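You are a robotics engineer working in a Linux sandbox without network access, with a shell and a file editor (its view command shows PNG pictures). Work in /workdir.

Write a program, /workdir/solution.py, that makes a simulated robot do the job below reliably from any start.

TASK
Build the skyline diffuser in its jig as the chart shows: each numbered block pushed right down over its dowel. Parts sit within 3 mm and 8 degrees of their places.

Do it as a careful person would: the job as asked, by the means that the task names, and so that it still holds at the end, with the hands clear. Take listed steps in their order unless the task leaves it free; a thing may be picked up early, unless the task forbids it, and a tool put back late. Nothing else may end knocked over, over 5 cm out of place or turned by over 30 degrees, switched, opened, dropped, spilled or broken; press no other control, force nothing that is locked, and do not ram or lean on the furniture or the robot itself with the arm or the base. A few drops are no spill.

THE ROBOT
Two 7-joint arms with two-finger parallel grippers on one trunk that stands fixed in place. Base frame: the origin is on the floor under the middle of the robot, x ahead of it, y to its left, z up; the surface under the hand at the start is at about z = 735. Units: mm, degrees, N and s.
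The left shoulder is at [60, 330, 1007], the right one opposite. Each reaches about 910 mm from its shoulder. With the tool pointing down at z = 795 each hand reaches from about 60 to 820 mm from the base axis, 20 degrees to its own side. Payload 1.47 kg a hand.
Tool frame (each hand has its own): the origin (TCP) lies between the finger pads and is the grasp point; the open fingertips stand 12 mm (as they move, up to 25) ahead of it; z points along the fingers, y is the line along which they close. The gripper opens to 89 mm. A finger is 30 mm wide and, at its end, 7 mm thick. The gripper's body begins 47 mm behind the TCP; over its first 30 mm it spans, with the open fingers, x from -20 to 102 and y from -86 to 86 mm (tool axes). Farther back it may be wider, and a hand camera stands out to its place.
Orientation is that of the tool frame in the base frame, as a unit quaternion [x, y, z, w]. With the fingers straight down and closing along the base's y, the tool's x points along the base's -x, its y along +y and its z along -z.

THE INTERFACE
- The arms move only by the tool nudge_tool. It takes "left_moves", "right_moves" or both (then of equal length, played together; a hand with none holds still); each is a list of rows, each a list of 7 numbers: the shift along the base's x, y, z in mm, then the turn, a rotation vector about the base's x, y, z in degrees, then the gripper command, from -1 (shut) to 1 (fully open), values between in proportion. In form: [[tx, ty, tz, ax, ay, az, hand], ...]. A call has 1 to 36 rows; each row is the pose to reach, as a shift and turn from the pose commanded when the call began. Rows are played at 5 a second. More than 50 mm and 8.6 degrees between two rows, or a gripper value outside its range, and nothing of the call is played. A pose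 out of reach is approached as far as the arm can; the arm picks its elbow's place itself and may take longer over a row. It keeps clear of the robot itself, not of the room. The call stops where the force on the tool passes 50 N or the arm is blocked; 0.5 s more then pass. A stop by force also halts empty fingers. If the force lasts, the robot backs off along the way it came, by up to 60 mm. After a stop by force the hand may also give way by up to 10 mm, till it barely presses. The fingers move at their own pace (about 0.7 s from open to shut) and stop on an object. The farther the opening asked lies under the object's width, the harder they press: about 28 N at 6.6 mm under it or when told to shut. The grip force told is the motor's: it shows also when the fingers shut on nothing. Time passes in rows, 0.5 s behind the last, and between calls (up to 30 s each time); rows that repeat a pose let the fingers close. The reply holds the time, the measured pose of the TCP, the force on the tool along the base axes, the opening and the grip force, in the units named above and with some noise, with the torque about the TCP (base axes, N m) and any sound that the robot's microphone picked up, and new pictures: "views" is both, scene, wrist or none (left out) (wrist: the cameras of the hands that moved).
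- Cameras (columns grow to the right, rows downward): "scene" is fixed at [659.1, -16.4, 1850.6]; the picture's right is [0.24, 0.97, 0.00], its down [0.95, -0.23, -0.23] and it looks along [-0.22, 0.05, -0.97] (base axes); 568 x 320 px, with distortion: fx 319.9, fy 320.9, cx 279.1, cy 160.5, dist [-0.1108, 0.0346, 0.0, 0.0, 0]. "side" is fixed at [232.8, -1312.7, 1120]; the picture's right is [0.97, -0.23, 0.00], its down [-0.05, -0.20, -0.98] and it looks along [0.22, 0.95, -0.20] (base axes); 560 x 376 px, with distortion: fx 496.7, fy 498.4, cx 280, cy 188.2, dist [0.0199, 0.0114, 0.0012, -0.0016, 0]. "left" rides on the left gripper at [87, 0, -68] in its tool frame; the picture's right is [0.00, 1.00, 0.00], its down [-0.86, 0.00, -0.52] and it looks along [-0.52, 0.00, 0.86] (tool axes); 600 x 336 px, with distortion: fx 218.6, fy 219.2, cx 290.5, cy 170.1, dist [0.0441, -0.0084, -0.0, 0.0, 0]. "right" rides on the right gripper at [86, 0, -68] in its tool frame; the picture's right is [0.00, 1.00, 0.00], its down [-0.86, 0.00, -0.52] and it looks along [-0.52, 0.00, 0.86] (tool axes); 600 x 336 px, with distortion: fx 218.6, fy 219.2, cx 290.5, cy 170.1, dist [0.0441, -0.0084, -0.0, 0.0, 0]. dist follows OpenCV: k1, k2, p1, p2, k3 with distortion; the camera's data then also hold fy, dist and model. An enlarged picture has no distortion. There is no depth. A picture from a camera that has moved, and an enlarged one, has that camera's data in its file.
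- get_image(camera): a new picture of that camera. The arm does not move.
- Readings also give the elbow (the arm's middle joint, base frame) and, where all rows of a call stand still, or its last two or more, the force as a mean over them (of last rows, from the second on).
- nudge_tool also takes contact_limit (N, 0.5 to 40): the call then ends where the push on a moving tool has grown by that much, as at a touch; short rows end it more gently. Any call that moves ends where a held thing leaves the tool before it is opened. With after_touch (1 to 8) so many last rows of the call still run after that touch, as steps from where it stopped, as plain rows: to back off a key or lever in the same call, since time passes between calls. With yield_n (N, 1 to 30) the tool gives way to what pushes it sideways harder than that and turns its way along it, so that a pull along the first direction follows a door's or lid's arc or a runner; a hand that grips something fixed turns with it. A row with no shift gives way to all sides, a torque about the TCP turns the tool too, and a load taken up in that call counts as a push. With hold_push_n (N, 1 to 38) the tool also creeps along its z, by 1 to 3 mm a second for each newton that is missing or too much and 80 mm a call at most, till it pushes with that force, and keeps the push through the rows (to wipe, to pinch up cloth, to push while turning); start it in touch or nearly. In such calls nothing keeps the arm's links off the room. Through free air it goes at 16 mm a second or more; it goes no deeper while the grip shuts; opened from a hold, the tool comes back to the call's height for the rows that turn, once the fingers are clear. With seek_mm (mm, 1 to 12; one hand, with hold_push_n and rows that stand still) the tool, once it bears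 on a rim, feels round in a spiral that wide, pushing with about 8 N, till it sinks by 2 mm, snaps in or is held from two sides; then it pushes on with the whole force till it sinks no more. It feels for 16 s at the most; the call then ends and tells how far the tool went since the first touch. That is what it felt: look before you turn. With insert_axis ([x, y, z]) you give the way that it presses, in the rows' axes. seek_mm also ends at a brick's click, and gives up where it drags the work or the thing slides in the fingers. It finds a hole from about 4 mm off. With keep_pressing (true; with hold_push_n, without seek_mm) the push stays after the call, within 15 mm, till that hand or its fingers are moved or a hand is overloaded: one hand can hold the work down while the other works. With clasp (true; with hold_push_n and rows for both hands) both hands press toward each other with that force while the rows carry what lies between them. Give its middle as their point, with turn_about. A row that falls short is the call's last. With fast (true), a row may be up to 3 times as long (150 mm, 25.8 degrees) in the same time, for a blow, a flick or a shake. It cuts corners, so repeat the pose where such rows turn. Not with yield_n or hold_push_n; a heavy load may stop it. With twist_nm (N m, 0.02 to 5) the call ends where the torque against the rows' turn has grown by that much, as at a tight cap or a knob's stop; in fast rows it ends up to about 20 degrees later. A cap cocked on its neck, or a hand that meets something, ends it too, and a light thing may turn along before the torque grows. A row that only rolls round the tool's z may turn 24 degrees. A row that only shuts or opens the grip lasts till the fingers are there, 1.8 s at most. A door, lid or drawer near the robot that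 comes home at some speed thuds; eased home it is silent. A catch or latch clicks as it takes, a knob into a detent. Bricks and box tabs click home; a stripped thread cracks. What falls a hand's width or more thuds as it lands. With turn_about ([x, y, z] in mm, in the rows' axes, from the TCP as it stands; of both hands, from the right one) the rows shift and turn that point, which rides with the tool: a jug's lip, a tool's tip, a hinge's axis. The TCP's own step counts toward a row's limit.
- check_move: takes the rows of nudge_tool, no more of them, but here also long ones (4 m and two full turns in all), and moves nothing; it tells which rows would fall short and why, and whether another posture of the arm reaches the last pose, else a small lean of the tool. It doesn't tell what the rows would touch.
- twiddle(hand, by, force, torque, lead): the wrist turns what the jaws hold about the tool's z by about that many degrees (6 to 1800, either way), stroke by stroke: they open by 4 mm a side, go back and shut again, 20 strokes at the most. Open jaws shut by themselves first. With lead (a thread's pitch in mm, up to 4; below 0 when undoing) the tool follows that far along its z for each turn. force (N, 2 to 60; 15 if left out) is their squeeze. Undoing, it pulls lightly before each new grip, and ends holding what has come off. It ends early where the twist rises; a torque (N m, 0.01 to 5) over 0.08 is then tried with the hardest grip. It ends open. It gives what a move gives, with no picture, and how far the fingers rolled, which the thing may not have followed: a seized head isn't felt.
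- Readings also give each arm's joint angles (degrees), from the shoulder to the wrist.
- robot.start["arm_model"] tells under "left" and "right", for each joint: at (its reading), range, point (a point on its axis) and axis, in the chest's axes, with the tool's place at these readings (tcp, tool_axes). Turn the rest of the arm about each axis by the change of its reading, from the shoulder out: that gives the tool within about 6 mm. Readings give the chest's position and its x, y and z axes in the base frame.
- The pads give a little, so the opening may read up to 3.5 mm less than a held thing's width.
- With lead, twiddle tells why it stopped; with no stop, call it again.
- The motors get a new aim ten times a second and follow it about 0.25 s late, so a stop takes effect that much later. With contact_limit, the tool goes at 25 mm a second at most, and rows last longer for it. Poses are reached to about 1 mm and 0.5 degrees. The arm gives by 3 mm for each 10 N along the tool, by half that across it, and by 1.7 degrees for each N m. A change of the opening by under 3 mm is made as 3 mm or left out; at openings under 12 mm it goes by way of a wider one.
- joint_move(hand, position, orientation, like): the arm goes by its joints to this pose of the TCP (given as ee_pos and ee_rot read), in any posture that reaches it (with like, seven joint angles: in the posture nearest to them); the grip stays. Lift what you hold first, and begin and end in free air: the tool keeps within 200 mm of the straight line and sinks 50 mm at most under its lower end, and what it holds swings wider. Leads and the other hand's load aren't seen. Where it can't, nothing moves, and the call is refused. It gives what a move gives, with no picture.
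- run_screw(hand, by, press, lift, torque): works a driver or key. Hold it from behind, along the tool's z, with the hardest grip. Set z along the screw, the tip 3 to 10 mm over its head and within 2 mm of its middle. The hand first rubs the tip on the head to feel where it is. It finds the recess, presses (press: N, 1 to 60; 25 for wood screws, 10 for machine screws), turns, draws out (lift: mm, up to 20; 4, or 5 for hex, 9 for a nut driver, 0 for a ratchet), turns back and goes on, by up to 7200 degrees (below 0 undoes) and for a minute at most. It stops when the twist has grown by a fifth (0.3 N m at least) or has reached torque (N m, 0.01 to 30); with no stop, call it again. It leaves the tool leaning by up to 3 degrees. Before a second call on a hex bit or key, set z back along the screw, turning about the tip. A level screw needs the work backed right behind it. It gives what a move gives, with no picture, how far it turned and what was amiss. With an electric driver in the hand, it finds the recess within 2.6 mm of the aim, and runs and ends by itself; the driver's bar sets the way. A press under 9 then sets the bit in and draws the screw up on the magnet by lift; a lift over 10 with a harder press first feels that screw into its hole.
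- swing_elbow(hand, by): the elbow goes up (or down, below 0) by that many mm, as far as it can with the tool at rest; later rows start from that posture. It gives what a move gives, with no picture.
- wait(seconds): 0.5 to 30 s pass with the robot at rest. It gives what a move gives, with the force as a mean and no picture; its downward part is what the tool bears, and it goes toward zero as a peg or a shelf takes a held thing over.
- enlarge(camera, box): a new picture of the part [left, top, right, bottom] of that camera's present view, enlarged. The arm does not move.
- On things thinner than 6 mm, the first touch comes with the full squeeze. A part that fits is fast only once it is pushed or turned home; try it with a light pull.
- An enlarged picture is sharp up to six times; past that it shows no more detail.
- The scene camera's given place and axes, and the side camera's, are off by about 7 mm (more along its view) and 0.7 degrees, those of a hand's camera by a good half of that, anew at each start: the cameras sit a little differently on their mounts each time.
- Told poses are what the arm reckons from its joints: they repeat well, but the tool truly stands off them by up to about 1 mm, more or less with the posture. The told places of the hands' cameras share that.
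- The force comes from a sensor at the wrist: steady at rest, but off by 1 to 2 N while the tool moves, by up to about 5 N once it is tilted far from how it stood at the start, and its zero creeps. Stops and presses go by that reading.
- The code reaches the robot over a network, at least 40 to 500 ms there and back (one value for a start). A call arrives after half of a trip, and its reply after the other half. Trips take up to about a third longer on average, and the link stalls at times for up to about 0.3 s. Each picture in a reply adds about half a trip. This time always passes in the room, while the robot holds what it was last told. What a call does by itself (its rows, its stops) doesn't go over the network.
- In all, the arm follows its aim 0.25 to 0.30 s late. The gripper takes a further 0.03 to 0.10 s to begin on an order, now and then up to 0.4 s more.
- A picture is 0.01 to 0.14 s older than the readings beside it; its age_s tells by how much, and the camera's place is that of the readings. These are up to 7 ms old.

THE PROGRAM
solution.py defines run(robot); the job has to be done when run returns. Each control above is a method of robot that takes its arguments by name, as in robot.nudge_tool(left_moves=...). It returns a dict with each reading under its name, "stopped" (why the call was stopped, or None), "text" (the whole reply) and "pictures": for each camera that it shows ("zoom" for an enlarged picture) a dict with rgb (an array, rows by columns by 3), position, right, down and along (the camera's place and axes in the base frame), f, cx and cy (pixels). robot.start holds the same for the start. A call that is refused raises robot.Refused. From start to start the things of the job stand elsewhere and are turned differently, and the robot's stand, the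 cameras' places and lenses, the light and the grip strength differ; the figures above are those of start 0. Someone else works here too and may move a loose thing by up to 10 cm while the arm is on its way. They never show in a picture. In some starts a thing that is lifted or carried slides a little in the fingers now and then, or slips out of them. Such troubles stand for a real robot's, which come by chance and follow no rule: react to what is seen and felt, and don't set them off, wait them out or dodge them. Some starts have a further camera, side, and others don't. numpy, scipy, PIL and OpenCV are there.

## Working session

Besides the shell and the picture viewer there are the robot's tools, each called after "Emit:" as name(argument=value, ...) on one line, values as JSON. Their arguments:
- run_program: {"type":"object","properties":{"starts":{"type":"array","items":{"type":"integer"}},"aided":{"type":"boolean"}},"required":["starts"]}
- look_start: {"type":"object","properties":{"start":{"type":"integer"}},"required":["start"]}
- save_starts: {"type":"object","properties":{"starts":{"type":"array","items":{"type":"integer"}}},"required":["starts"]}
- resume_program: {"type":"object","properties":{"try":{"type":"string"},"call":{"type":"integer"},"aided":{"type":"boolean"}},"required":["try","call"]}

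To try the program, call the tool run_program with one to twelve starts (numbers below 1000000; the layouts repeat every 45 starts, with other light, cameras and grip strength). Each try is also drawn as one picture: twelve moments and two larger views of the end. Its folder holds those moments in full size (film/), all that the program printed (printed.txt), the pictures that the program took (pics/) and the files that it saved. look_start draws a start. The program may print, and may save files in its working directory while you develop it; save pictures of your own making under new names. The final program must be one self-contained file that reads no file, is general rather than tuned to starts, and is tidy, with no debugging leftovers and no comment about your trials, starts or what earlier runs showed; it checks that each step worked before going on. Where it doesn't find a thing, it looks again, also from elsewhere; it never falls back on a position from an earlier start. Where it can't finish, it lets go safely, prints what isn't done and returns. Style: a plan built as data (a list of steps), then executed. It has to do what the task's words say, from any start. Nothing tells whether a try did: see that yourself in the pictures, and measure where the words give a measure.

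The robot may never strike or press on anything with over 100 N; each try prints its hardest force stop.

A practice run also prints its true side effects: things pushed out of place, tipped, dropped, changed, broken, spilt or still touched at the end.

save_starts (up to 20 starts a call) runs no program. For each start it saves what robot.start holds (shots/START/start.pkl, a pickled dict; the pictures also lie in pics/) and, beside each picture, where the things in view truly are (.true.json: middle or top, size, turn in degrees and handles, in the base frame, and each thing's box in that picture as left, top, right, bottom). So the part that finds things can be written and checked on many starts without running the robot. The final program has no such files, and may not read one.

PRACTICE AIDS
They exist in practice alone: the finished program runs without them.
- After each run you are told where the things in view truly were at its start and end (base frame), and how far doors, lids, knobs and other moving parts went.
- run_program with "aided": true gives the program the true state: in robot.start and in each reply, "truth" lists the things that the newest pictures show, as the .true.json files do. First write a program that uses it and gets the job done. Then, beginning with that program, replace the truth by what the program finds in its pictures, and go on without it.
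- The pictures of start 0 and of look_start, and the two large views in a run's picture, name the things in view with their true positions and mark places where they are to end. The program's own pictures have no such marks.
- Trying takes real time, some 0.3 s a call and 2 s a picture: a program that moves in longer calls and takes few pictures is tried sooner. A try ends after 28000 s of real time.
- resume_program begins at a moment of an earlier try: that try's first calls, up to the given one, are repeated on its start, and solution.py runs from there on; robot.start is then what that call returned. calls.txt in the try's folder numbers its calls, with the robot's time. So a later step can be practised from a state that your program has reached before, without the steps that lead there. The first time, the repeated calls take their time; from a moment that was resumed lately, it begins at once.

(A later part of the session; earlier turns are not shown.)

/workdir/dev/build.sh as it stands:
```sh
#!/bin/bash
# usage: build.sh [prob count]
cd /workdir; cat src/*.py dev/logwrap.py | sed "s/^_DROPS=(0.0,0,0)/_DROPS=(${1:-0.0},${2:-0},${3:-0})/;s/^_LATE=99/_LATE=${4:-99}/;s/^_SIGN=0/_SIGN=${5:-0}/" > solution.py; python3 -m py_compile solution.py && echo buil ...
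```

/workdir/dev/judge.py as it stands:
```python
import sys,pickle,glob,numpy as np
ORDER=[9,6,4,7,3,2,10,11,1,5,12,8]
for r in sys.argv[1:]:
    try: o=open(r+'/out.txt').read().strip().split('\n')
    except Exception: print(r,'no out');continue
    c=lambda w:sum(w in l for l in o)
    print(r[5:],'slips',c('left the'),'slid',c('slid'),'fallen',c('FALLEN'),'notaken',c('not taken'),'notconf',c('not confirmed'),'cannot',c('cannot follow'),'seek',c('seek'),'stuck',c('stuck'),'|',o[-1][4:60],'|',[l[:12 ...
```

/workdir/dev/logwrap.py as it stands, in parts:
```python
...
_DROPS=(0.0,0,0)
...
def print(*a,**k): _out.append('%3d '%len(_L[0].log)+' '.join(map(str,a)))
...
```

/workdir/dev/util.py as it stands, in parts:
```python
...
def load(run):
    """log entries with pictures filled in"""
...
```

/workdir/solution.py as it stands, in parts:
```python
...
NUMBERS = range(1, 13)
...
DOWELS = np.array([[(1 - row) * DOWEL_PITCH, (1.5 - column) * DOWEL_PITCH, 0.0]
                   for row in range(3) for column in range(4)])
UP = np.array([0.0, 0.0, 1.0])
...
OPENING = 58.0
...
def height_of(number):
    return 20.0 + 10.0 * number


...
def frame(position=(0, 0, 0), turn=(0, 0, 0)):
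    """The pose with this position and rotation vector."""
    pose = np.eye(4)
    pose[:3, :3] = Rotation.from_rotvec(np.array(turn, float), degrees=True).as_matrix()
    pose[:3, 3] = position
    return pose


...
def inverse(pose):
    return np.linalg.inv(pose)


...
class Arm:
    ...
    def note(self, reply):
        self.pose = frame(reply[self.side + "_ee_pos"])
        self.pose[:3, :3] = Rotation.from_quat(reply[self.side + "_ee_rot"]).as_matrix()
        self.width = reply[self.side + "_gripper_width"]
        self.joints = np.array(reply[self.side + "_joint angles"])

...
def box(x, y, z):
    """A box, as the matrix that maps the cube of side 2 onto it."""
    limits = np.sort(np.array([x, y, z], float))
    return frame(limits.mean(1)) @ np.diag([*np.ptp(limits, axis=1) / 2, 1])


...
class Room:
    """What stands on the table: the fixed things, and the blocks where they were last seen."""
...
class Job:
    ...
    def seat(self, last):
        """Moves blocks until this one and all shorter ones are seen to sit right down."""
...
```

Emit:
run_program(starts=[177,178,179,180,181,182,183,184,185,186,187,188], aided=true)

```text
start 177: the program ran to its end; ended at 667 s after 374 calls; force stops 0; side effects: none; picture: runs/031_start177/film.png
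truly, at the start (base frame, mm): birch diffuser block middle [518.0, 216.0, 790.0], turned -148.0 degrees; birch diffuser block middle [535.0, 50.0, 750.0], turned -133.0 degrees; walnut diffuser block middle [528.0, -27.0, 785.0], turned -136.0 degrees; cherry diffuser block middle [545.0, -364.0, 755.0], turned -37.0 degrees; oak diffuser block middle [658.0, -502.0, 780.0], turned -109.0 degrees; oak diffuser block middle [654.0, -587.0, 760.0], turned 30.0 degrees; oak diffuser block middle [710.0, 240.0, 800.0], turned 68.0 degrees; walnut diffuser block middle [785.0, 67.0, 805.0], turned -125.0 degrees; cherry diffuser block middle [674.0, 24.0, 795.0], turned -152.0 degrees; birch diffuser block middle [714.0, -342.0, 770.0], turned 117.0 degrees; walnut diffuser block middle [729.0, -411.0, 765.0], turned -104.0 degrees; cherry diffuser block middle [753.0, -558.0, 775.0], turned -180.0 degrees; diffuser board middle [655.0, -170.0, 747.0], turned -90.0 degrees
truly, at the end (base frame, mm): birch diffuser block middle [708.0, -108.0, 802.0], turned -89.0 degrees; birch diffuser block middle [624.0, -107.0, 762.0], turned -90.0 degrees; walnut diffuser block middle [624.0, -232.0, 797.0], turned -180.0 degrees; cherry diffuser block middle [666.0, -149.0, 767.0], turned 1.0 degrees; oak diffuser block middle [707.0, -233.0, 792.0], turned -90.0 degrees; oak diffuser block middle [666.0, -107.0, 772.0], turned 90.0 degrees; oak diffuser block middle [666.0, -232.0, 812.0], turned 0.0 degrees; walnut diffuser block middle [624.0, -191.0, 817.0], turned -90.0 degrees; cherry diffuser block middle [666.0, -190.0, 807.0], turned -180.0 degrees; birch diffuser block middle [624.0, -149.0, 782.0], turned 91.0 degrees; walnut diffuser block middle [707.0, -191.0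, 777.0], turned -180.0 degrees; cherry diffuser block middle [708.0, -150.0, 787.0], turned -89.0 degrees
truly, parts that move: brown spares box inner wall turns from 90 (shut) to 0 (open) degrees: -0 at the start, -0 to -0 on the way, -0 at the end
374   inspect 12 [ 0.1  0.4 -0.1] 0.3
375 cpu 33 s, calls 375, test drops 0

start 178: the program ran to its end; ended at 590 s after 365 calls; force stops 0; side effects: none; picture: runs/031_start178/film.png
truly, at the start (base frame, mm): birch diffuser block middle [507.0, 249.0, 790.0], turned 2.0 degrees; birch diffuser block middle [403.0, 143.0, 750.0], turned -110.0 degrees; walnut diffuser block middle [503.0, 97.0, 785.0], turned -77.0 degrees; cherry diffuser block middle [394.0, -157.0, 755.0], turned -64.0 degrees; oak diffuser block middle [464.0, -327.0, 780.0], turned -69.0 degrees; oak diffuser block middle [535.0, -501.0, 760.0], turned 118.0 degrees; oak diffuser block middle [647.0, 238.0, 800.0], turned 16.0 degrees; walnut diffuser block middle [579.0, 212.0, 805.0], turned -97.0 degrees; cherry diffuser block middle [598.0, 94.0, 795.0], turned -7.0 degrees; birch diffuser block middle [618.0, -223.0, 770.0], turned 162.0 degrees; walnut diffuser block middle [548.0, -265.0, 765.0], turned 68.0 degrees; cherry diffuser block middle [604.0, -394.0, 775.0], turned 11.0 degrees; diffuser board middle [555.0, -70.0, 747.0], turned -90.0 degrees
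truly, at the end (base frame, mm): birch diffuser block middle [608.0, -7.0, 802.0], turned 1.0 degrees; birch diffuser block middle [525.0, -8.0, 762.0], turned -90.0 degrees; walnut diffuser block middle [525.0, -133.0, 797.0], turned -90.0 degrees; cherry diffuser block middle [566.0, -50.0, 767.0], turned -90.0 degrees; oak diffuser block middle [608.0, -133.0, 792.0], turned 0.0 degrees; oak diffuser block middle [566.0, -7.0, 772.0], turned -180.0 degrees; oak diffuser block middle [566.0, -133.0, 812.0], turned -90.0 degrees; walnut diffuser block middle [524.0, -91.0, 817.0], turned -90.0 degrees; cherry diffuser block middle [566.0, -91.0, 807.0], turned 0.0 degrees; birch diffuser block middle [524.0, -49.0, 782.0], turned -179.0 degrees; walnut diffuser block middle [608.0, -91.0, 777.0], turned 91.0 degrees; cherry diffuser block middle [608.0, -49.0, 787.0], turned -180.0 degrees
truly, parts that move: brown spares box inner wall turns from 90 (shut) to 0 (open) degrees: -0 at the start, -0 to -0 on the way, -0 at the end; brown spares box wall top turns from 90 (shut) to 0 (open) degrees: -0 at the start, -0 to -0 on the way, -0 at the end
365   inspect 12 [ 0.7 -0.6  1.1] -0.1
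366 cpu 31 s, calls 366, test drops 0

start 179: the program ran to its end; ended at 445 s after 276 calls; force stops 0; side effects: none; picture: runs/031_start179/film.png
truly, at the start (base frame, mm): birch diffuser block middle [637.0, 333.0, 790.0], turned 153.0 degrees; birch diffuser block middle [489.0, 198.0, 750.0], turned -66.0 degrees; walnut diffuser block middle [423.0, 84.0, 785.0], turned -82.0 degrees; cherry diffuser block middle [419.0, -141.0, 755.0], turned -63.0 degrees; oak diffuser block middle [539.0, -376.0, 780.0], turned 11.0 degrees; oak diffuser block middle [562.0, -471.0, 760.0], turned 163.0 degrees; oak diffuser block middle [719.0, 278.0, 800.0], turned -152.0 degrees; walnut diffuser block middle [647.0, 205.0, 805.0], turned -58.0 degrees; cherry diffuser block middle [706.0, 86.0, 795.0], turned -101.0 degrees; birch diffuser block middle [606.0, -242.0, 770.0], turned 26.0 degrees; walnut diffuser block middle [661.0, -349.0, 765.0], turned -64.0 degrees; cherry diffuser block middle [709.0, -478.0, 775.0], turned 146.0 degrees; diffuser board middle [605.0, -70.0, 747.0], turned -90.0 degrees; diffuser chart middle [864.0, -317.0, 868.0], turned -90.0 degrees; leaflet middle [891.0, 170.0, 868.0], turned 90.0 degrees
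truly, at the end (base frame, mm): birch diffuser block middle [658.0, -7.0, 802.0], turned 91.0 degrees; birch diffuser block middle [575.0, -7.0, 762.0], turned -89.0 degrees; walnut diffuser block middle [575.0, -132.0, 797.0], turned -90.0 degrees; cherry diffuser block middle [616.0, -48.0, 767.0], turned -89.0 degrees; oak diffuser block middle [658.0, -132.0, 792.0], turned 91.0 degrees; oak diffuser block middle [616.0, -7.0, 772.0], turned -179.0 degrees; oak diffuser block middle [616.0, -131.0, 812.0], turned -179.0 degrees; walnut diffuser block middle [574.0, -90.0, 817.0], turned -89.0 degrees; cherry diffuser block middle [616.0, -90.0, 807.0], turned -89.0 degrees; birch diffuser block middle [575.0, -49.0, 782.0], turned 1.0 degrees; walnut diffuser block middle [658.0, -90.0, 777.0], turned -89.0 degrees; cherry diffuser block middle [658.0, -48.0, 787.0], turned -89.0 degrees
truly, parts that move: brown spares box inner wall turns from 90 (shut) to 0 (open) degrees: -0 at the start, -0 to -0 on the way, -0 at the end
276   inspect 12 [-1.4  0.4  1. ] 0.2
277 cpu 21 s, calls 277, test drops 0

start 180: the program ran to its end; ended at 506 s after 321 calls; force stops 0; side effects: none; picture: runs/031_start180/film.png
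truly, at the start (base frame, mm): birch diffuser block middle [476.0, 369.0, 790.0], turned -6.0 degrees; birch diffuser block middle [471.0, 213.0, 750.0], turned 107.0 degrees; walnut diffuser block middle [382.0, 168.0, 785.0], turned -100.0 degrees; cherry diffuser block middle [331.0, -96.0, 755.0], turned 148.0 degrees; oak diffuser block middle [400.0, -269.0, 780.0], turned -81.0 degrees; oak diffuser block middle [423.0, -439.0, 760.0], turned 97.0 degrees; oak diffuser block middle [559.0, 405.0, 800.0], turned -110.0 degrees; walnut diffuser block middle [548.0, 265.0, 805.0], turned 161.0 degrees; cherry diffuser block middle [548.0, 127.0, 795.0], turned -21.0 degrees; birch diffuser block middle [492.0, -203.0, 770.0], turned 145.0 degrees; walnut diffuser block middle [532.0, -321.0, 765.0], turned -53.0 degrees; cherry diffuser block middle [463.0, -329.0, 775.0], turned -90.0 degrees; diffuser board middle [505.0, -20.0, 747.0], turned -90.0 degrees; diffuser chart middle [755.0, -270.0, 868.0], turned -82.0 degrees
truly, at the end (base frame, mm): birch diffuser block middle [558.0, 43.0, 802.0], turned -90.0 degrees; birch diffuser block middle [475.0, 43.0, 762.0], turned 90.0 degrees; walnut diffuser block middle [475.0, -82.0, 797.0], turned -92.0 degrees; cherry diffuser block middle [516.0, 1.0, 767.0], turned 180.0 degrees; oak diffuser block middle [558.0, -82.0, 792.0], turned -90.0 degrees; oak diffuser block middle [516.0, 43.0, 772.0], turned -179.0 degrees; oak diffuser block middle [516.0, -82.0, 812.0], turned -180.0 degrees; walnut diffuser block middle [474.0, -40.0, 817.0], turned 90.0 degrees; cherry diffuser block middle [516.0, -40.0, 807.0], turned 0.0 degrees; birch diffuser block middle [475.0, 2.0, 782.0], turned -179.0 degrees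; walnut diffuser block middle [558.0, -40.0, 777.0], turned -89.0 degrees; cherry diffuser block middle [558.0, 2.0, 787.0], turned -89.0 degrees; binding post pack middle [440.0, -655.0, 746.0], turned -86.0 degrees
truly, parts that move: brown spares box inner wall turns from 90 (shut) to 0 (open) degrees: -0 at the start, -0 to -0 on the way, -0 at the end
321   inspect 12 [ 1.1  0.6 -0.5] 0.2
322 cpu 31 s, calls 322, test drops 0

start 181: the program ran to its end; ended at 578 s after 331 calls; force stops 0; side effects: none; picture: runs/031_start181/film.png
truly, at the start (base frame, mm): birch diffuser block middle [372.0, 197.0, 790.0], turned -72.0 degrees; birch diffuser block middle [467.0, 87.0, 750.0], turned -68.0 degrees; walnut diffuser block middle [336.0, -21.0, 785.0], turned 108.0 degrees; cherry diffuser block middle [482.0, -254.0, 755.0], turned 1.0 degrees; oak diffuser block middle [581.0, -253.0, 780.0], turned 179.0 degrees; oak diffuser block middle [333.0, -471.0, 760.0], turned -28.0 degrees; oak diffuser block middle [379.0, 278.0, 800.0], turned 31.0 degrees; walnut diffuser block middle [532.0, 149.0, 805.0], turned 83.0 degrees; cherry diffuser block middle [559.0, 29.0, 795.0], turned 12.0 degrees; birch diffuser block middle [522.0, -315.0, 770.0], turned -175.0 degrees; walnut diffuser block middle [587.0, -356.0, 765.0], turned 167.0 degrees; cherry diffuser block middle [519.0, -415.0, 775.0], turned 43.0 degrees; diffuser chart middle [758.0, -371.0, 868.0], turned -95.0 degrees; diffuser board middle [505.0, -120.0, 747.0], turned -90.0 degrees
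truly, at the end (base frame, mm): birch diffuser block middle [557.0, -57.0, 802.0], turned -89.0 degrees; birch diffuser block middle [474.0, -58.0, 762.0], turned -88.0 degrees; walnut diffuser block middle [474.0, -182.0, 797.0], turned 91.0 degrees; cherry diffuser block middle [516.0, -99.0, 767.0], turned -179.0 degrees; oak diffuser block middle [558.0, -182.0, 792.0], turned -178.0 degrees; oak diffuser block middle [516.0, -57.0, 772.0], turned 1.0 degrees; oak diffuser block middle [516.0, -182.0, 812.0], turned 91.0 degrees; walnut diffuser block middle [474.0, -141.0, 817.0], turned 90.0 degrees; cherry diffuser block middle [516.0, -140.0, 807.0], turned 0.0 degrees; birch diffuser block middle [474.0, -99.0, 782.0], turned -179.0 degrees; walnut diffuser block middle [557.0, -140.0, 777.0], turned -180.0 degrees; cherry diffuser block middle [557.0, -99.0, 787.0], turned 91.0 degrees
truly, parts that move: brown spares box inner wall turns from 90 (shut) to 0 (open) degrees: -0 at the start, -0 to -0 on the way, -0 at the end
331   inspect 12 [ 0.3  0.2 -0.1] -0.8
332 cpu 32 s, calls 332, test drops 0

start 182: the program ran to its end; ended at 460 s after 270 calls; force stops 0; side effects: none; picture: runs/031_start182/film.png
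truly, at the start (base frame, mm): birch diffuser block middle [670.0, 458.0, 790.0], turned 3.0 degrees; birch diffuser block middle [676.0, 258.0, 750.0], turned 130.0 degrees; walnut diffuser block middle [557.0, 147.0, 785.0], turned -113.0 degrees; cherry diffuser block middle [592.0, -147.0, 755.0], turned 23.0 degrees; oak diffuser block middle [613.0, -238.0, 780.0], turned -30.0 degrees; oak diffuser block middle [614.0, -327.0, 760.0], turned 20.0 degrees; oak diffuser block middle [737.0, 406.0, 800.0], turned 168.0 degrees; walnut diffuser block middle [778.0, 300.0, 805.0], turned -32.0 degrees; cherry diffuser block middle [751.0, 215.0, 795.0], turned -178.0 degrees; birch diffuser block middle [744.0, -112.0, 770.0], turned 166.0 degrees; walnut diffuser block middle [758.0, -229.0, 765.0], turned 168.0 degrees; cherry diffuser block middle [759.0, -307.0, 775.0], turned -120.0 degrees; diffuser board middle [705.0, 30.0, 747.0], turned -90.0 degrees
truly, at the end (base frame, mm): birch diffuser block middle [758.0, 93.0, 802.0], turned 1.0 degrees; birch diffuser block middle [675.0, 93.0, 762.0], turned 90.0 degrees; walnut diffuser block middle [674.0, -32.0, 797.0], turned -180.0 degrees; cherry diffuser block middle [716.0, 51.0, 767.0], turned 90.0 degrees; oak diffuser block middle [758.0, -32.0, 792.0], turned 0.0 degrees; oak diffuser block middle [716.0, 93.0, 772.0], turned 90.0 degrees; oak diffuser block middle [716.0, -32.0, 812.0], turned 90.0 degrees; walnut diffuser block middle [674.0, 9.0, 817.0], turned 0.0 degrees; cherry diffuser block middle [716.0, 9.0, 807.0], turned 180.0 degrees; birch diffuser block middle [674.0, 52.0, 782.0], turned -180.0 degrees; walnut diffuser block middle [757.0, 10.0, 777.0], turned 180.0 degrees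; cherry diffuser block middle [757.0, 52.0, 787.0], turned -90.0 degrees
270   inspect 12 [ 2.1 -2.1  1.4] -0.6
271 cpu 20 s, calls 271, test drops 0

start 183: the program ran to its end; ended at 452 s after 275 calls; force stops 0; side effects: none; picture: runs/031_start183/film.png
truly, at the start (base frame, mm): birch diffuser block middle [676.0, 357.0, 790.0], turned -89.0 degrees; birch diffuser block middle [523.0, 220.0, 750.0], turned -122.0 degrees; walnut diffuser block middle [560.0, 121.0, 785.0], turned -73.0 degrees; cherry diffuser block middle [612.0, -167.0, 755.0], turned 25.0 degrees; oak diffuser block middle [653.0, -285.0, 780.0], turned -107.0 degrees; oak diffuser block middle [599.0, -372.0, 760.0], turned 3.0 degrees; oak diffuser block middle [774.0, 279.0, 800.0], turned -37.0 degrees; walnut diffuser block middle [717.0, 194.0, 805.0], turned -79.0 degrees; cherry diffuser block middle [795.0, 99.0, 795.0], turned 11.0 degrees; birch diffuser block middle [697.0, -160.0, 770.0], turned -153.0 degrees; walnut diffuser block middle [720.0, -241.0, 765.0], turned 6.0 degrees; cherry diffuser block middle [699.0, -356.0, 775.0], turned 53.0 degrees; binding post pack middle [590.0, -655.0, 746.0], turned -86.0 degrees; diffuser board middle [655.0, -20.0, 747.0], turned -90.0 degrees; brown spares box right front ear middle [518.0, -826.0, 736.0], turned to -0.0 degrees (shut 90.0, open 0.0)
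truly, at the end (base frame, mm): birch diffuser block middle [707.0, 43.0, 802.0], turned -89.0 degrees; birch diffuser block middle [624.0, 43.0, 762.0], turned -89.0 degrees; walnut diffuser block middle [625.0, -82.0, 797.0], turned -89.0 degrees; cherry diffuser block middle [666.0, 2.0, 767.0], turned 1.0 degrees; oak diffuser block middle [708.0, -81.0, 792.0], turned -90.0 degrees; oak diffuser block middle [666.0, 43.0, 772.0], turned 1.0 degrees; oak diffuser block middle [666.0, -82.0, 812.0], turned -90.0 degrees; walnut diffuser block middle [624.0, -41.0, 817.0], turned -89.0 degrees; cherry diffuser block middle [666.0, -41.0, 807.0], turned 1.0 degrees; birch diffuser block middle [625.0, 2.0, 782.0], turned -179.0 degrees; walnut diffuser block middle [708.0, -40.0, 777.0], turned 1.0 degrees; cherry diffuser block middle [708.0, 1.0, 787.0], turned 91.0 degrees
truly, parts that move: brown spares box right front ear turns from 90 (shut) to 0 (open) degrees: -0 at the start, -0 to -0 on the way, -0 at the end
275   inspect 12 [-1.1 -0.1  1.9] 0.2
276 cpu 21 s, calls 276, test drops 0

start 184: the program ran to its end; ended at 606 s after 319 calls; force stops 0; side effects: none; picture: runs/031_start184/film.png
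truly, at the start (base frame, mm): birch diffuser block middle [390.0, 123.0, 790.0], turned -60.0 degrees; birch diffuser block middle [476.0, 125.0, 750.0], turned -91.0 degrees; walnut diffuser block middle [392.0, 37.0, 785.0], turned 38.0 degrees; cherry diffuser block middle [460.0, -328.0, 755.0], turned -57.0 degrees; oak diffuser block middle [563.0, -284.0, 780.0], turned -160.0 degrees; oak diffuser block middle [532.0, -495.0, 760.0], turned 18.0 degrees; oak diffuser block middle [619.0, 263.0, 800.0], turned -136.0 degrees; walnut diffuser block middle [566.0, 153.0, 805.0], turned -91.0 degrees; cherry diffuser block middle [548.0, 85.0, 795.0], turned 58.0 degrees; birch diffuser block middle [655.0, -291.0, 770.0], turned -12.0 degrees; walnut diffuser block middle [640.0, -363.0, 765.0], turned 118.0 degrees; cherry diffuser block middle [571.0, -415.0, 775.0], turned -104.0 degrees; diffuser board middle [555.0, -120.0, 747.0], turned -90.0 degrees; diffuser chart middle [812.0, -329.0, 868.0], turned -85.0 degrees
truly, at the end (base frame, mm): birch diffuser block middle [608.0, -57.0, 802.0], turned -90.0 degrees; birch diffuser block middle [524.0, -57.0, 762.0], turned -90.0 degrees; walnut diffuser block middle [524.0, -182.0, 797.0], turned 0.0 degrees; cherry diffuser block middle [566.0, -98.0, 767.0], turned -90.0 degrees; oak diffuser block middle [608.0, -182.0, 792.0], turned -90.0 degrees; oak diffuser block middle [566.0, -57.0, 772.0], turned 90.0 degrees; oak diffuser block middle [566.0, -182.0, 812.0], turned -180.0 degrees; walnut diffuser block middle [525.0, -140.0, 817.0], turned -90.0 degrees; cherry diffuser block middle [566.0, -140.0, 807.0], turned 91.0 degrees; birch diffuser block middle [525.0, -98.0, 782.0], turned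 0.0 degrees; walnut diffuser block middle [608.0, -140.0, 777.0], turned 91.0 degrees; cherry diffuser block middle [608.0, -99.0, 787.0], turned -90.0 degrees
truly, parts that move: brown spares box inner wall turns from 90 (shut) to 0 (open) degrees: -0 at the start, -0 to -0 on the way, -0 at the end
319   inspect 12 [ 0.7 -0.1  2.2] -0.4
320 cpu 30 s, calls 320, test drops 0

start 185: the program ran to its end; ended at 561 s after 358 calls; force stops 0; side effects: none; picture: runs/031_start185/film.png
truly, at the start (base frame, mm): birch diffuser block middle [439.0, 153.0, 790.0], turned 1.0 degrees; birch diffuser block middle [538.0, 106.0, 750.0], turned 22.0 degrees; walnut diffuser block middle [481.0, 24.0, 785.0], turned -77.0 degrees; cherry diffuser block middle [457.0, -222.0, 755.0], turned -82.0 degrees; oak diffuser block middle [530.0, -370.0, 780.0], turned -89.0 degrees; oak diffuser block middle [457.0, -469.0, 760.0], turned -90.0 degrees; oak diffuser block middle [711.0, 191.0, 800.0], turned 17.0 degrees; walnut diffuser block middle [746.0, 118.0, 805.0], turned -106.0 degrees; cherry diffuser block middle [665.0, 51.0, 795.0], turned 89.0 degrees; birch diffuser block middle [598.0, -258.0, 770.0], turned 156.0 degrees; walnut diffuser block middle [710.0, -320.0, 765.0], turned -70.0 degrees; cherry diffuser block middle [696.0, -439.0, 775.0], turned -34.0 degrees; diffuser board middle [605.0, -120.0, 747.0], turned -90.0 degrees
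truly, at the end (base frame, mm): birch diffuser block middle [657.0, -57.0, 802.0], turned 1.0 degrees; birch diffuser block middle [575.0, -57.0, 762.0], turned 1.0 degrees; walnut diffuser block middle [575.0, -182.0, 797.0], turned -90.0 degrees; cherry diffuser block middle [616.0, -98.0, 767.0], turned -89.0 degrees; oak diffuser block middle [658.0, -182.0, 792.0], turned -89.0 degrees; oak diffuser block middle [616.0, -57.0, 772.0], turned 1.0 degrees; oak diffuser block middle [616.0, -182.0, 812.0], turned 1.0 degrees; walnut diffuser block middle [574.0, -140.0, 817.0], turned -90.0 degrees; cherry diffuser block middle [616.0, -140.0, 807.0], turned 91.0 degrees; birch diffuser block middle [575.0, -98.0, 782.0], turned -179.0 degrees; walnut diffuser block middle [658.0, -140.0, 777.0], turned -89.0 degrees; cherry diffuser block middle [657.0, -98.0, 787.0], turned 1.0 degrees
358   inspect 12 [-0.4  0.8  1.3] -0.0
359 cpu 31 s, calls 359, test drops 0

start 186: the program ran to its end; ended at 414 s after 265 calls; force stops 0; side effects: none; picture: runs/031_start186/film.png
truly, at the start (base frame, mm): birch diffuser block middle [464.0, 238.0, 790.0], turned 87.0 degrees; birch diffuser block middle [446.0, 166.0, 750.0], turned 4.0 degrees; walnut diffuser block middle [437.0, 77.0, 785.0], turned -67.0 degrees; cherry diffuser block middle [415.0, -194.0, 755.0], turned -23.0 degrees; oak diffuser block middle [452.0, -306.0, 780.0], turned -129.0 degrees; oak diffuser block middle [526.0, -471.0, 760.0], turned 12.0 degrees; oak diffuser block middle [628.0, 255.0, 800.0], turned -173.0 degrees; walnut diffuser block middle [615.0, 171.0, 805.0], turned -104.0 degrees; cherry diffuser block middle [579.0, 68.0, 795.0], turned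 166.0 degrees; birch diffuser block middle [520.0, -248.0, 770.0], turned -173.0 degrees; walnut diffuser block middle [584.0, -299.0, 765.0], turned -78.0 degrees; cherry diffuser block middle [607.0, -420.0, 775.0], turned -132.0 degrees; diffuser board middle [555.0, -70.0, 747.0], turned -90.0 degrees; diffuser chart middle [800.0, -308.0, 868.0], turned -87.0 degrees
truly, at the end (base frame, mm): birch diffuser block middle [608.0, -7.0, 802.0], turned 91.0 degrees; birch diffuser block middle [525.0, -7.0, 762.0], turned 0.0 degrees; walnut diffuser block middle [524.0, -132.0, 797.0], turned -90.0 degrees; cherry diffuser block middle [566.0, -49.0, 767.0], turned 0.0 degrees; oak diffuser block middle [608.0, -132.0, 792.0], turned -90.0 degrees; oak diffuser block middle [566.0, -7.0, 772.0], turned 90.0 degrees; oak diffuser block middle [566.0, -132.0, 812.0], turned -180.0 degrees; walnut diffuser block middle [524.0, -91.0, 817.0], turned -90.0 degrees; cherry diffuser block middle [565.0, -91.0, 807.0], turned -179.0 degrees; birch diffuser block middle [524.0, -48.0, 782.0], turned -180.0 degrees; walnut diffuser block middle [608.0, -90.0, 777.0], turned -90.0 degrees; cherry diffuser block middle [608.0, -49.0, 787.0], turned -90.0 degrees
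truly, parts that move: brown spares box inner wall turns from 90 (shut) to 0 (open) degrees: -0 at the start, -0 to -0 on the way, -0 at the end
265   inspect 12 [1.  0.4 0.9] 0.0
266 cpu 22 s, calls 266, test drops 0

start 187: the program ran to its end; ended at 524 s after 304 calls; force stops 0; side effects: none; picture: runs/031_start187/film.png
truly, at the start (base frame, mm): birch diffuser block middle [450.0, 235.0, 790.0], turned 104.0 degrees; birch diffuser block middle [487.0, 106.0, 750.0], turned 66.0 degrees; walnut diffuser block middle [462.0, -11.0, 785.0], turned -90.0 degrees; cherry diffuser block middle [587.0, -204.0, 755.0], turned -13.0 degrees; oak diffuser block middle [466.0, -225.0, 780.0], turned -8.0 degrees; oak diffuser block middle [659.0, -356.0, 760.0], turned -148.0 degrees; oak diffuser block middle [594.0, 212.0, 800.0], turned 136.0 degrees; walnut diffuser block middle [618.0, 124.0, 805.0], turned 164.0 degrees; cherry diffuser block middle [699.0, 168.0, 795.0], turned -80.0 degrees; birch diffuser block middle [682.0, -214.0, 770.0], turned -89.0 degrees; walnut diffuser block middle [573.0, -341.0, 765.0], turned -110.0 degrees; cherry diffuser block middle [657.0, -439.0, 775.0], turned -69.0 degrees; diffuser chart middle [848.0, -326.0, 868.0], turned -100.0 degrees; diffuser board middle [605.0, -70.0, 747.0], turned -90.0 degrees
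truly, at the end (base frame, mm): birch diffuser block middle [658.0, -8.0, 802.0], turned 91.0 degrees; birch diffuser block middle [574.0, -8.0, 762.0], turned 91.0 degrees; walnut diffuser block middle [575.0, -133.0, 797.0], turned -89.0 degrees; cherry diffuser block middle [616.0, -50.0, 767.0], turned 0.0 degrees; oak diffuser block middle [658.0, -132.0, 792.0], turned 0.0 degrees; oak diffuser block middle [616.0, -8.0, 772.0], turned 1.0 degrees; oak diffuser block middle [616.0, -133.0, 812.0], turned 90.0 degrees; walnut diffuser block middle [575.0, -92.0, 817.0], turned -179.0 degrees; cherry diffuser block middle [616.0, -91.0, 807.0], turned -89.0 degrees; birch diffuser block middle [575.0, -49.0, 782.0], turned -90.0 degrees; walnut diffuser block middle [658.0, -91.0, 777.0], turned -89.0 degrees; cherry diffuser block middle [657.0, -50.0, 787.0], turned 1.0 degrees
truly, parts that move: brown spares box inner wall turns from 90 (shut) to 0 (open) degrees: -0 at the start, -0 to -0 on the way, -0 at the end
304   inspect 12 [ 0.6 -1.   0.9] 0.4
305 cpu 26 s, calls 305, test drops 0

start 188: the program ran to its end; ended at 505 s after 274 calls; force stops 0; side effects: none; picture: runs/031_start188/film.png
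truly, at the start (base frame, mm): birch diffuser block middle [611.0, 135.0, 790.0], turned 7.0 degrees; birch diffuser block middle [425.0, 53.0, 750.0], turned -71.0 degrees; walnut diffuser block middle [502.0, -17.0, 785.0], turned -46.0 degrees; cherry diffuser block middle [456.0, -249.0, 755.0], turned -170.0 degrees; oak diffuser block middle [594.0, -320.0, 780.0], turned -127.0 degrees; oak diffuser block middle [525.0, -579.0, 760.0], turned -144.0 degrees; oak diffuser block middle [471.0, 151.0, 800.0], turned 15.0 degrees; walnut diffuser block middle [673.0, 43.0, 805.0], turned -81.0 degrees; cherry diffuser block middle [602.0, 29.0, 795.0], turned 42.0 degrees; birch diffuser block middle [747.0, -244.0, 770.0], turned -65.0 degrees; walnut diffuser block middle [615.0, -432.0, 765.0], turned 179.0 degrees; cherry diffuser block middle [663.0, -518.0, 775.0], turned -136.0 degrees; diffuser board middle [605.0, -170.0, 747.0], turned -90.0 degrees
truly, at the end (base frame, mm): birch diffuser block middle [658.0, -107.0, 802.0], turned 90.0 degrees; birch diffuser block middle [575.0, -107.0, 762.0], turned -90.0 degrees; walnut diffuser block middle [574.0, -232.0, 797.0], turned -90.0 degrees; cherry diffuser block middle [616.0, -148.0, 767.0], turned -180.0 degrees; oak diffuser block middle [658.0, -232.0, 792.0], turned -89.0 degrees; oak diffuser block middle [616.0, -107.0, 772.0], turned -89.0 degrees; oak diffuser block middle [616.0, -232.0, 812.0], turned 0.0 degrees; walnut diffuser block middle [574.0, -190.0, 817.0], turned -90.0 degrees; cherry diffuser block middle [616.0, -190.0, 807.0], turned 0.0 degrees; birch diffuser block middle [574.0, -148.0, 782.0], turned -90.0 degrees; walnut diffuser block middle [658.0, -190.0, 777.0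], turned -179.0 degrees; cherry diffuser block middle [658.0, -149.0, 787.0], turned -89.0 degrees
truly, parts that move: brown spares box inner wall turns from 90 (shut) to 0 (open) degrees: -0 at the start, -0 to -0 on the way, -0 at the end; brown spares box wall top turns from 90 (shut) to 0 (open) degrees: -0 at the start, -0 to -0 on the way, -0 at the end
274 unwind right [ 24. -61. -28. 141. -26.  81.   7.]
275 cpu 27 s, calls 275, test drops 0
```

```bash
cd /workdir; OMP_NUM_THREADS=1 python3 dev/judge.py runs/031_* | cut -c1-200; grep -h "DRAG\|dragged\|Could not\|UNSEATED\|stuck\|left the" runs/031_*/out.txt | cut -c1-170; grep -n "left the\|DRAG\|dragged\|fit " runs/031_start177/out.txt | cut -c1-170
```

```text
031_start177 slips 1 slid 0 fallen 1 notaken 0 notconf 1 cannot 0 seek 0 stuck 0 | cpu 33 s, calls 375, test drops 0 | []
031_start178 slips 1 slid 1 fallen 1 notaken 0 notconf 0 cannot 0 seek 0 stuck 0 | cpu 31 s, calls 366, test drops 0 | []
031_start179 slips 0 slid 2 fallen 0 notaken 0 notconf 0 cannot 0 seek 1 stuck 0 | cpu 21 s, calls 277, test drops 0 | []
031_start180 slips 0 slid 0 fallen 0 notaken 1 notconf 1 cannot 0 seek 0 stuck 0 | cpu 31 s, calls 322, test drops 0 | []
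031_start181 slips 2 slid 3 fallen 0 notaken 0 notconf 0 cannot 0 seek 1 stuck 1 | cpu 32 s, calls 332, test drops 0 | []
031_start182 slips 0 slid 0 fallen 0 notaken 0 notconf 0 cannot 0 seek 0 stuck 0 | cpu 20 s, calls 271, test drops 0 | []
031_start183 slips 0 slid 0 fallen 0 notaken 0 notconf 0 cannot 0 seek 0 stuck 0 | cpu 21 s, calls 276, test drops 0 | []
031_start184 slips 1 slid 1 fallen 0 notaken 1 notconf 1 cannot 0 seek 0 stuck 0 | cpu 30 s, calls 320, test drops 0 | []
031_start185 slips 2 slid 1 fallen 0 notaken 1 notconf 1 cannot 0 seek 0 stuck 0 | cpu 31 s, calls 359, test drops 0 | []
031_start186 slips 0 slid 1 fallen 0 notaken 0 notconf 0 cannot 0 seek 0 stuck 0 | cpu 22 s, calls 266, test drops 0 | []
031_start187 slips 0 slid 1 fallen 0 notaken 0 notconf 0 cannot 0 seek 2 stuck 0 | cpu 26 s, calls 305, test drops 0 | []
031_start188 slips 0 slid 0 fallen 0 notaken 0 notconf 0 cannot 0 seek 0 stuck 0 | cpu 27 s, calls 275, test drops 0 | []
247 Block 11: stopped in row 5 (right hand): the held thing left the tool; the commanded pose is now the measured one
157 Block 6: stopped in row 4 (right hand): the held thing left the tool; the commanded pose is now the measured one
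164 Block 6: stopped in row 5 (right hand): the held thing left the tool; the commanded pose is now the measured one
186 Block 6: stopped in row 5 (right hand): the held thing left the tool; the commanded pose is now the measured one
295   stuck at 10.9
264 Block 11: stopped in row 5 (left hand): the held thing left the tool; the commanded pose is now the measured one
 74 Block 1: stopped in row 4 (left hand): the held thing left the tool; the commanded pose is now the measured one
100 Block 1: stopped in row 9 (right hand): the held thing left the tool; the commanded pose is now the measured one
27:247 Block 11: stopped in row 5 (right hand): the held thing left the tool; the commanded pose is now the measured one
31:304   fit 11 [627.8 289.2 754.9] [-0.75  0.66  0.  ] up [-1.   -0.02  0.  ] shares 0.97 0.00 -0.02
```

```bash
cd /workdir; cat dev/logwrap.py; sed -n 210,222p runs/030_start177/calls.txt | cut -c1-160; python3 - <<'E'
import pickle
d=pickle.load(open('runs/030_start177/fallen217.pkl','rb'));print(d.keys(), d['room'].keys())
E
grep -n "def calibrate" -A32 src/30_board.py | head -60
```

```text
import pickle as _pickle, time as _time, builtins as _b
_DROPS=(0.0,0,0)
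_LATE=99
_N=[0];_dl=Job.deliver
_SIGN=0
_S=[0]
def _topple(self,load):
    room,arm,n=self.room,load.arm,load.number;rng=_L[0].rng
    for _ in range(60):
        tool=tool_pose(apply(room.board,(rng.uniform(150,215),rng.uniform(150,420),60)),rng.uniform(-30,30),58)
        p=tool@load.held;low=apply(p@block_box(n),CUBE)[:,2].min();tool=shifted(tool,UP*(TABLE+14-low))
        before=shifted(tool,(-110,0,30));track=np.linspace(before,tool,8)
        if not (lean_of(p)>42 and reaches(arm,tool) and room.admits(arm,before,n)): continue
        if overlaps(arm_boxes(arm,list(track)+column(before,150),np.concatenate([HAND,[load.held@block_box(n,2)]])),room.obstacles(n)).any(): continue
        way=room.way(arm,arm.aim,before,n,load.held)
        if way and arm.can_follow(way+[tool]):
            _S[0]+=1;print('TEST TOPPLE',n,tool[:3,3].round())
            try:
                arm.go(*way,tool,pace=30);arm.set_opening(OPENING);arm.go(before,pace=20)
            except Stopped as e: print('topple stopped',e)
            return True
def _deliver(self,load,*a):
    if _S[0]<_SIGN and load.number>=9 and a[1]==self.insert and load.arm.side=='left' and _topple(self,load): return False
    _N[0]=load.number
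    try: return _dl(self,load,*a)
    finally: _N[0]=-1
Job.deliver=_deliver
_T={}
class _Log:
    def __init__(s,robot):
        s._r=robot;s.start=robot.start;s.Refused=robot.Refused;s.log=[('start',{},s._slim(robot.start,True))];s.cpu=_time.process_time()
        s.rng=np.random.default_rng(int(robot.start['pictures']['scene']['rgb'].sum())+_DROPS[1]);s.n=0
    def _slim(s,r,keep=False):
        r=dict(r)
        for t in r.get('truth',[]):
            if 'diffuser block' in t['name']: _T[round((t['size'][2]-20)/10)]=t
        if not keep: r['pictures']={k:dict(p,rgb=None) for k,p in r.get('pictures',{}).items()}
        return r
    def _call(s,name,**kw):
        if len(s.log)>1300: raise SystemExit('call cap')
        try: r=getattr(s._r,name)(**kw)
        except s._r.Refused as e:
            s.log.append((name,kw,('refused',str(e))));print('REFUSED',name,e);raise
        s.log.append((name,kw,s._slim(r)));return r
    def __getattr__(s,name):
        def call(**kw):
            key=[k for k in kw if k.endswith('_moves')]
            if name=='nudge_tool' and _N[0]>=_DROPS[2] and _DROPS[0] and s.n<_DROPS[1] and 'contact_limit' not in kw:
                rows=kw[key[0]]
                if rows[0][6]==-1 and len(rows)>=7 and np.hypot(*rows[-1][:2])>40 and s.rng.random()<_DROPS[0]:
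                    k=int(s.rng.integers(max(2,len(rows)-_LATE),len(rows)-1));s.n+=1
                    s._call(name,**{key[0]:rows[:k]+[r[:6]+[0.1] for r in rows[k:k+2]]+[rows[k+1][:6]+[0.1]]},views='none')
                    r=dict(s._call(name,**{key[0]:[[0,0,0,0,0,0,-1]]*2},views='none'));r['stopped']='TEST DROP at %s'%r[key[0][:-6]+'_ee_pos'];return r
            return s._call(name,**kw)
        return call
_out=[];_L=[None]
def print(*a,**k): _out.append('%3d '%len(_L[0].log)+' '.join(map(str,a)))
def _pack(v):
    v=copy.copy(v);v.rgb=cv2.imencode('.png',v.rgb)[1];return v.__dict__
_ff=Job.find_fallen
def _find_fallen(self,views):
    room=dict(copy.deepcopy(self.room.__dict__));n=len(views);miss=self.room.missing
    print('FALLEN',miss)
    try: _ff(self,views)
    finally:
        for k in miss:
            if k in _T: print('  truth',k,_T[k]['centre'],'yaw',_T[k]['yaw'],'tilt',_T[k].get('tilt',0),'ERR',(self.room.blocks[k][:3,3]-_T[k]['centre']).round(1) if k in self.room.blocks else None,'lean %.0f'%lean_of(self.room.blocks[k]) if k in self.room.blocks else '')
        _pickle.dump(dict(room=room,views=[_pack(v) for v in views],n=n,truth=dict(_T),after=dict(self.room.blocks)),open('fallen%03d.pkl'%len(_L[0].log),'wb'))
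Job.find_fallen=_find_fallen
_run=run
def run(robot):
    L=_L[0]=_Log(robot)
    try: _run(L)
    except BaseException:
        import traceback;_out.append(traceback.format_exc())
    finally:
        _pickle.dump(L.log,open('log.pkl','wb'))
        print('cpu %.0f s, calls %d, test drops %d'%(_time.process_time()-L.cpu,len(L.log),L.n))
        open('out.txt','w').write('\n'.join(_out)+'\n');_b.print('\n'.join(l[:120] for l in _out[-2:]))
210 362.5 s enlarge
211 363.0 s check_move
212 365.1 s nudge_tool
213 365.4 s enlarge
214 365.9 s check_move
215 368.4 s nudge_tool
216 368.8 s enlarge
217 373.4 s check_move
218 375.8 s nudge_tool
219 381.6 s nudge_tool
220 384.8 s nudge_tool
221 386.6 s nudge_tool
222 388.4 s nudge_tool
dict_keys(['room', 'views', 'n', 'truth', 'after']) dict_keys(['board', 'table', 'chart', 'fixed', 'blocks', 'seated', 'spots', 'drags', 'clearance'])
61:def calibrate(arm, board):
62-    """Fits a hand camera's true seat, and the board as that hand reckons it, to its sightings."""
63-    def unpack(values):
64-        return frame(values[:3], values[3:6]), board @ frame(values[6:9], UP * values[9])
65-
66-    def misses(values):
67-        mount_error, fitted = unpack(values)
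68-        parts = [values[:3] / 3, values[3:6] / 0.35, [fitted[2, 3] - TABLE - BOARD_THICKNESS]]
69-        for sighting, sway in zip(arm.sightings, values[10:].reshape(-1, 3)):
70-            origin = fitted @ sighting.origin if sighting.on_board else sighting.origin
71-            points = apply(origin, sighting.points + sway)
72-            parts += [sway / sighting.doubt] + [
73-                (view.project(points, view.told @ mount_error) - pixels).ravel() * 2000 / view.f
74-                for view, pixels in zip(sighting.views, sighting.pixels)]
75-        return np.nan_to_num(np.concatenate(parts))
76-
77-    fit = least_squares(misses, np.zeros(10 + 3 * len(arm.sightings)))
78-    fit = least_squares(misses, fit.x, loss="soft_l1", ftol=1e-4)
79-    arm.mount_error, arm.board = unpack(fit.x)
```

```bash
cd /workdir; cat > dev/resume_tail.py <<'E'


def _run(robot):
    first=_pickle.load(open('/workdir/RUN/log.pkl','rb'))
    now=robot.start
    for name,kw,r in first[:CALL+1]:
        if isinstance(r,dict) and 'left_ee_pos' in r: last=r
    robot.start=first[0][2]
    job=Job(robot)
    d=_pickle.load(open('/workdir/RUN/FALLEN','rb'));old=d['room']
    room=Room(old['board'],old['chart']@inverse(box((-150, 275), (-170, 175), (-10, 0))))
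    room.blocks=dict(d['after']);room.seated=set(old['seated']);room.spots=old['spots']
    job.room=room;job.board=room.board
    job.seats={n:frame(p+UP*height_of(n)/2) for n,p in zip([9,6,4,7,3,2,10,11,1,5,12,8],DOWELS)}
    import re
    text=open('/workdir/RUN/out.txt').read()
    for arm in job.arms:
        arm.note(last);arm.aim=arm.pose;arm.opening=OPENING
        v=[np.array(x.split(),float) for x in re.findall(r'\[([^\]]*)\]',[l for l in text.split('\n') if arm.side+' board' in l][0])]
        arm.board=frame(v[0],v[1]);arm.mount_error=frame(v[2],v[3])
    globals()['calibrate']=lambda *a:None
    job.seat(min(set(NUMBERS)-room.seated))
E
cat > dev/resume.sh <<'E'
#!/bin/bash
# usage: resume.sh RUN CALL FALLEN
cd /workdir; cat src/*.py dev/logwrap.py > solution.py; sed "s#RUN#runs/$1#;s#CALL#$2#;s#FALLEN#$3#" dev/resume_tail.py >> solution.py; python3 - <<'F'
s=open('/workdir/solution.py').read()
s=s.replace("s.rng=np.random.default_rng(int(robot.start['pictures']['scene']['rgb'].sum())+_DROPS[1])","s.rng=np.random.default_rng(0)")
open('/workdir/solution.py','w').write(s)
F
python3 -m py_compile solution.py && echo built
E
chmod +x dev/resume.sh; dev/resume.sh 030_start177 215 fallen217.pkl
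```

```text
built
```

Emit:
resume_program(try="030_start177", call=215, aided=true)

```text
start 177: the program ran to its end; ended at 660 s after 170 calls; force stops 0; side effects: none; picture: runs/032_start177/film.png
truly, at the start (base frame, mm): birch diffuser block middle [518.0, 216.0, 790.0], turned -148.0 degrees; birch diffuser block middle [535.0, 50.0, 750.0], turned -133.0 degrees; walnut diffuser block middle [528.0, -27.0, 785.0], turned -136.0 degrees; cherry diffuser block middle [545.0, -364.0, 755.0], turned -37.0 degrees; oak diffuser block middle [658.0, -502.0, 780.0], turned -109.0 degrees; oak diffuser block middle [654.0, -587.0, 760.0], turned 30.0 degrees; oak diffuser block middle [710.0, 240.0, 800.0], turned 68.0 degrees; walnut diffuser block middle [785.0, 67.0, 805.0], turned -125.0 degrees; cherry diffuser block middle [674.0, 24.0, 795.0], turned -152.0 degrees; birch diffuser block middle [714.0, -342.0, 770.0], turned 117.0 degrees; walnut diffuser block middle [729.0, -411.0, 765.0], turned -104.0 degrees; cherry diffuser block middle [753.0, -558.0, 775.0], turned -180.0 degrees; diffuser board middle [655.0, -170.0, 747.0], turned -90.0 degrees
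truly, at the end (base frame, mm): birch diffuser block middle [518.0, 216.0, 790.0], turned -148.0 degrees; birch diffuser block middle [624.0, -107.0, 762.0], turned -89.0 degrees; walnut diffuser block middle [528.0, -27.0, 785.0], turned -136.0 degrees; cherry diffuser block middle [666.0, -148.0, 767.0], turned 1.0 degrees; oak diffuser block middle [658.0, -502.0, 780.0], turned -109.0 degrees; oak diffuser block middle [666.0, -107.0, 772.0], turned 91.0 degrees; oak diffuser block middle [710.0, 240.0, 800.0], turned 68.0 degrees; walnut diffuser block middle [785.0, 67.0, 805.0], turned -125.0 degrees; cherry diffuser block middle [674.0, 24.0, 795.0], turned -152.0 degrees; birch diffuser block middle [624.0, -148.0, 782.0], turned 90.0 degrees; walnut diffuser block middle [708.0, -190.0, 777.0], turned -179.0 degrees; cherry diffuser block middle [708.0, -148.0, 787.0], turned -89.0 degrees; diffuser board middle [656.0, -169.0, 747.0], turned -90.0 degrees; diffuser chart middle [905.0, -380.0, 868.0], turned -91.0 degrees; leaflet middle [941.0, 70.0, 868.0], turned 90.0 degrees
truly, parts that move: brown spares box inner wall turns from 90 (shut) to 0 (open) degrees: -0 at the start, -0 to -0 on the way, -0 at the end
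171   6 is off by [-0.6  0.  -0.1] 0.8
171 cpu 20 s, calls 171, test drops 0
```

```bash
cd /workdir; cut -c1-190 runs/032_start177/out.txt
```

```text
  1   MEANS (2, ['pull', 'wipe'], False)
  1 DRAG wipe 6 right cost 103 lean 20>20 from [ 782. -277.  755.] [-0.1  1.   0. ] to [ 782. -337.  755.] [-0.1  1.   0. ]
  8   dragged to [-0.1  0.9 -1.1]
 17 unwind right [-35. -50.   6. 142.  12.  75. -32.]
 44 FALLEN [6]
 63   fit 6 [ 780.  -337.7  754.1] [-0.14  0.99 -0.01] up [-1.   -0.05 -0.01] shares 0.68 0.01 -0.04
 63   truth 6 [779.0, -337.0, 755.0] yaw 97.0 tilt 90 ERR [ 1.  -0.7  0. ] lean 90
 63   MEANS (2, ['pull', 'wipe'], False)
 63 DRAG wipe 6 right cost 78 lean 20>20 from [ 780. -338.  755.] [-0.1  1.   0. ] to [ 524. -382.  755.] [-0.1  1.   0. ]
 78   dragged to [ 1.1  0.1 -0.9]
 88 unwind right [-23. -50.  -1. 142.   5.  74. -25.]
 96 unwind left [-25. -50.  -0. 142.   6.  74. -26.]
116 FALLEN [6]
138   fit 6 [ 520.2 -382.5  753.5] [-0.15  0.99  0.01] up [-1.    0.01  0.01] shares 0.91 0.02 -0.08
138   truth 6 [520.0, -382.0, 755.0] yaw 98.0 tilt 90 ERR [ 0.2 -0.5  0. ] lean 90
138 move 6 right cost 12 lean 45>45 from [ 520. -383.  755.] [-0.1  1.   0. ] to [ 524. -382.  775.] [0. 0. 1.]
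142   as known 0.95 0.00
150 move 6 right cost 9 lean 15>15 from [ 524. -382.  775.] [0. 0. 1.] to [ 708. -148.  787.] [0. 0. 1.]
151 unwind right [-140.   68.  147.  139.  -36.   89.   18.]
166   again from 8.3
171   6 is off by [-0.6  0.  -0.1] 0.8
171 cpu 20 s, calls 171, test drops 0
```

```bash
cd /workdir; dev/build.sh 0.35 3 3 6 0; grep -n "^_DROPS\|^_LATE\|^_SIGN" solution.py
```

```text
built
1815:_DROPS=(0.35,3,3)
1816:_LATE=6
1818:_SIGN=0
```

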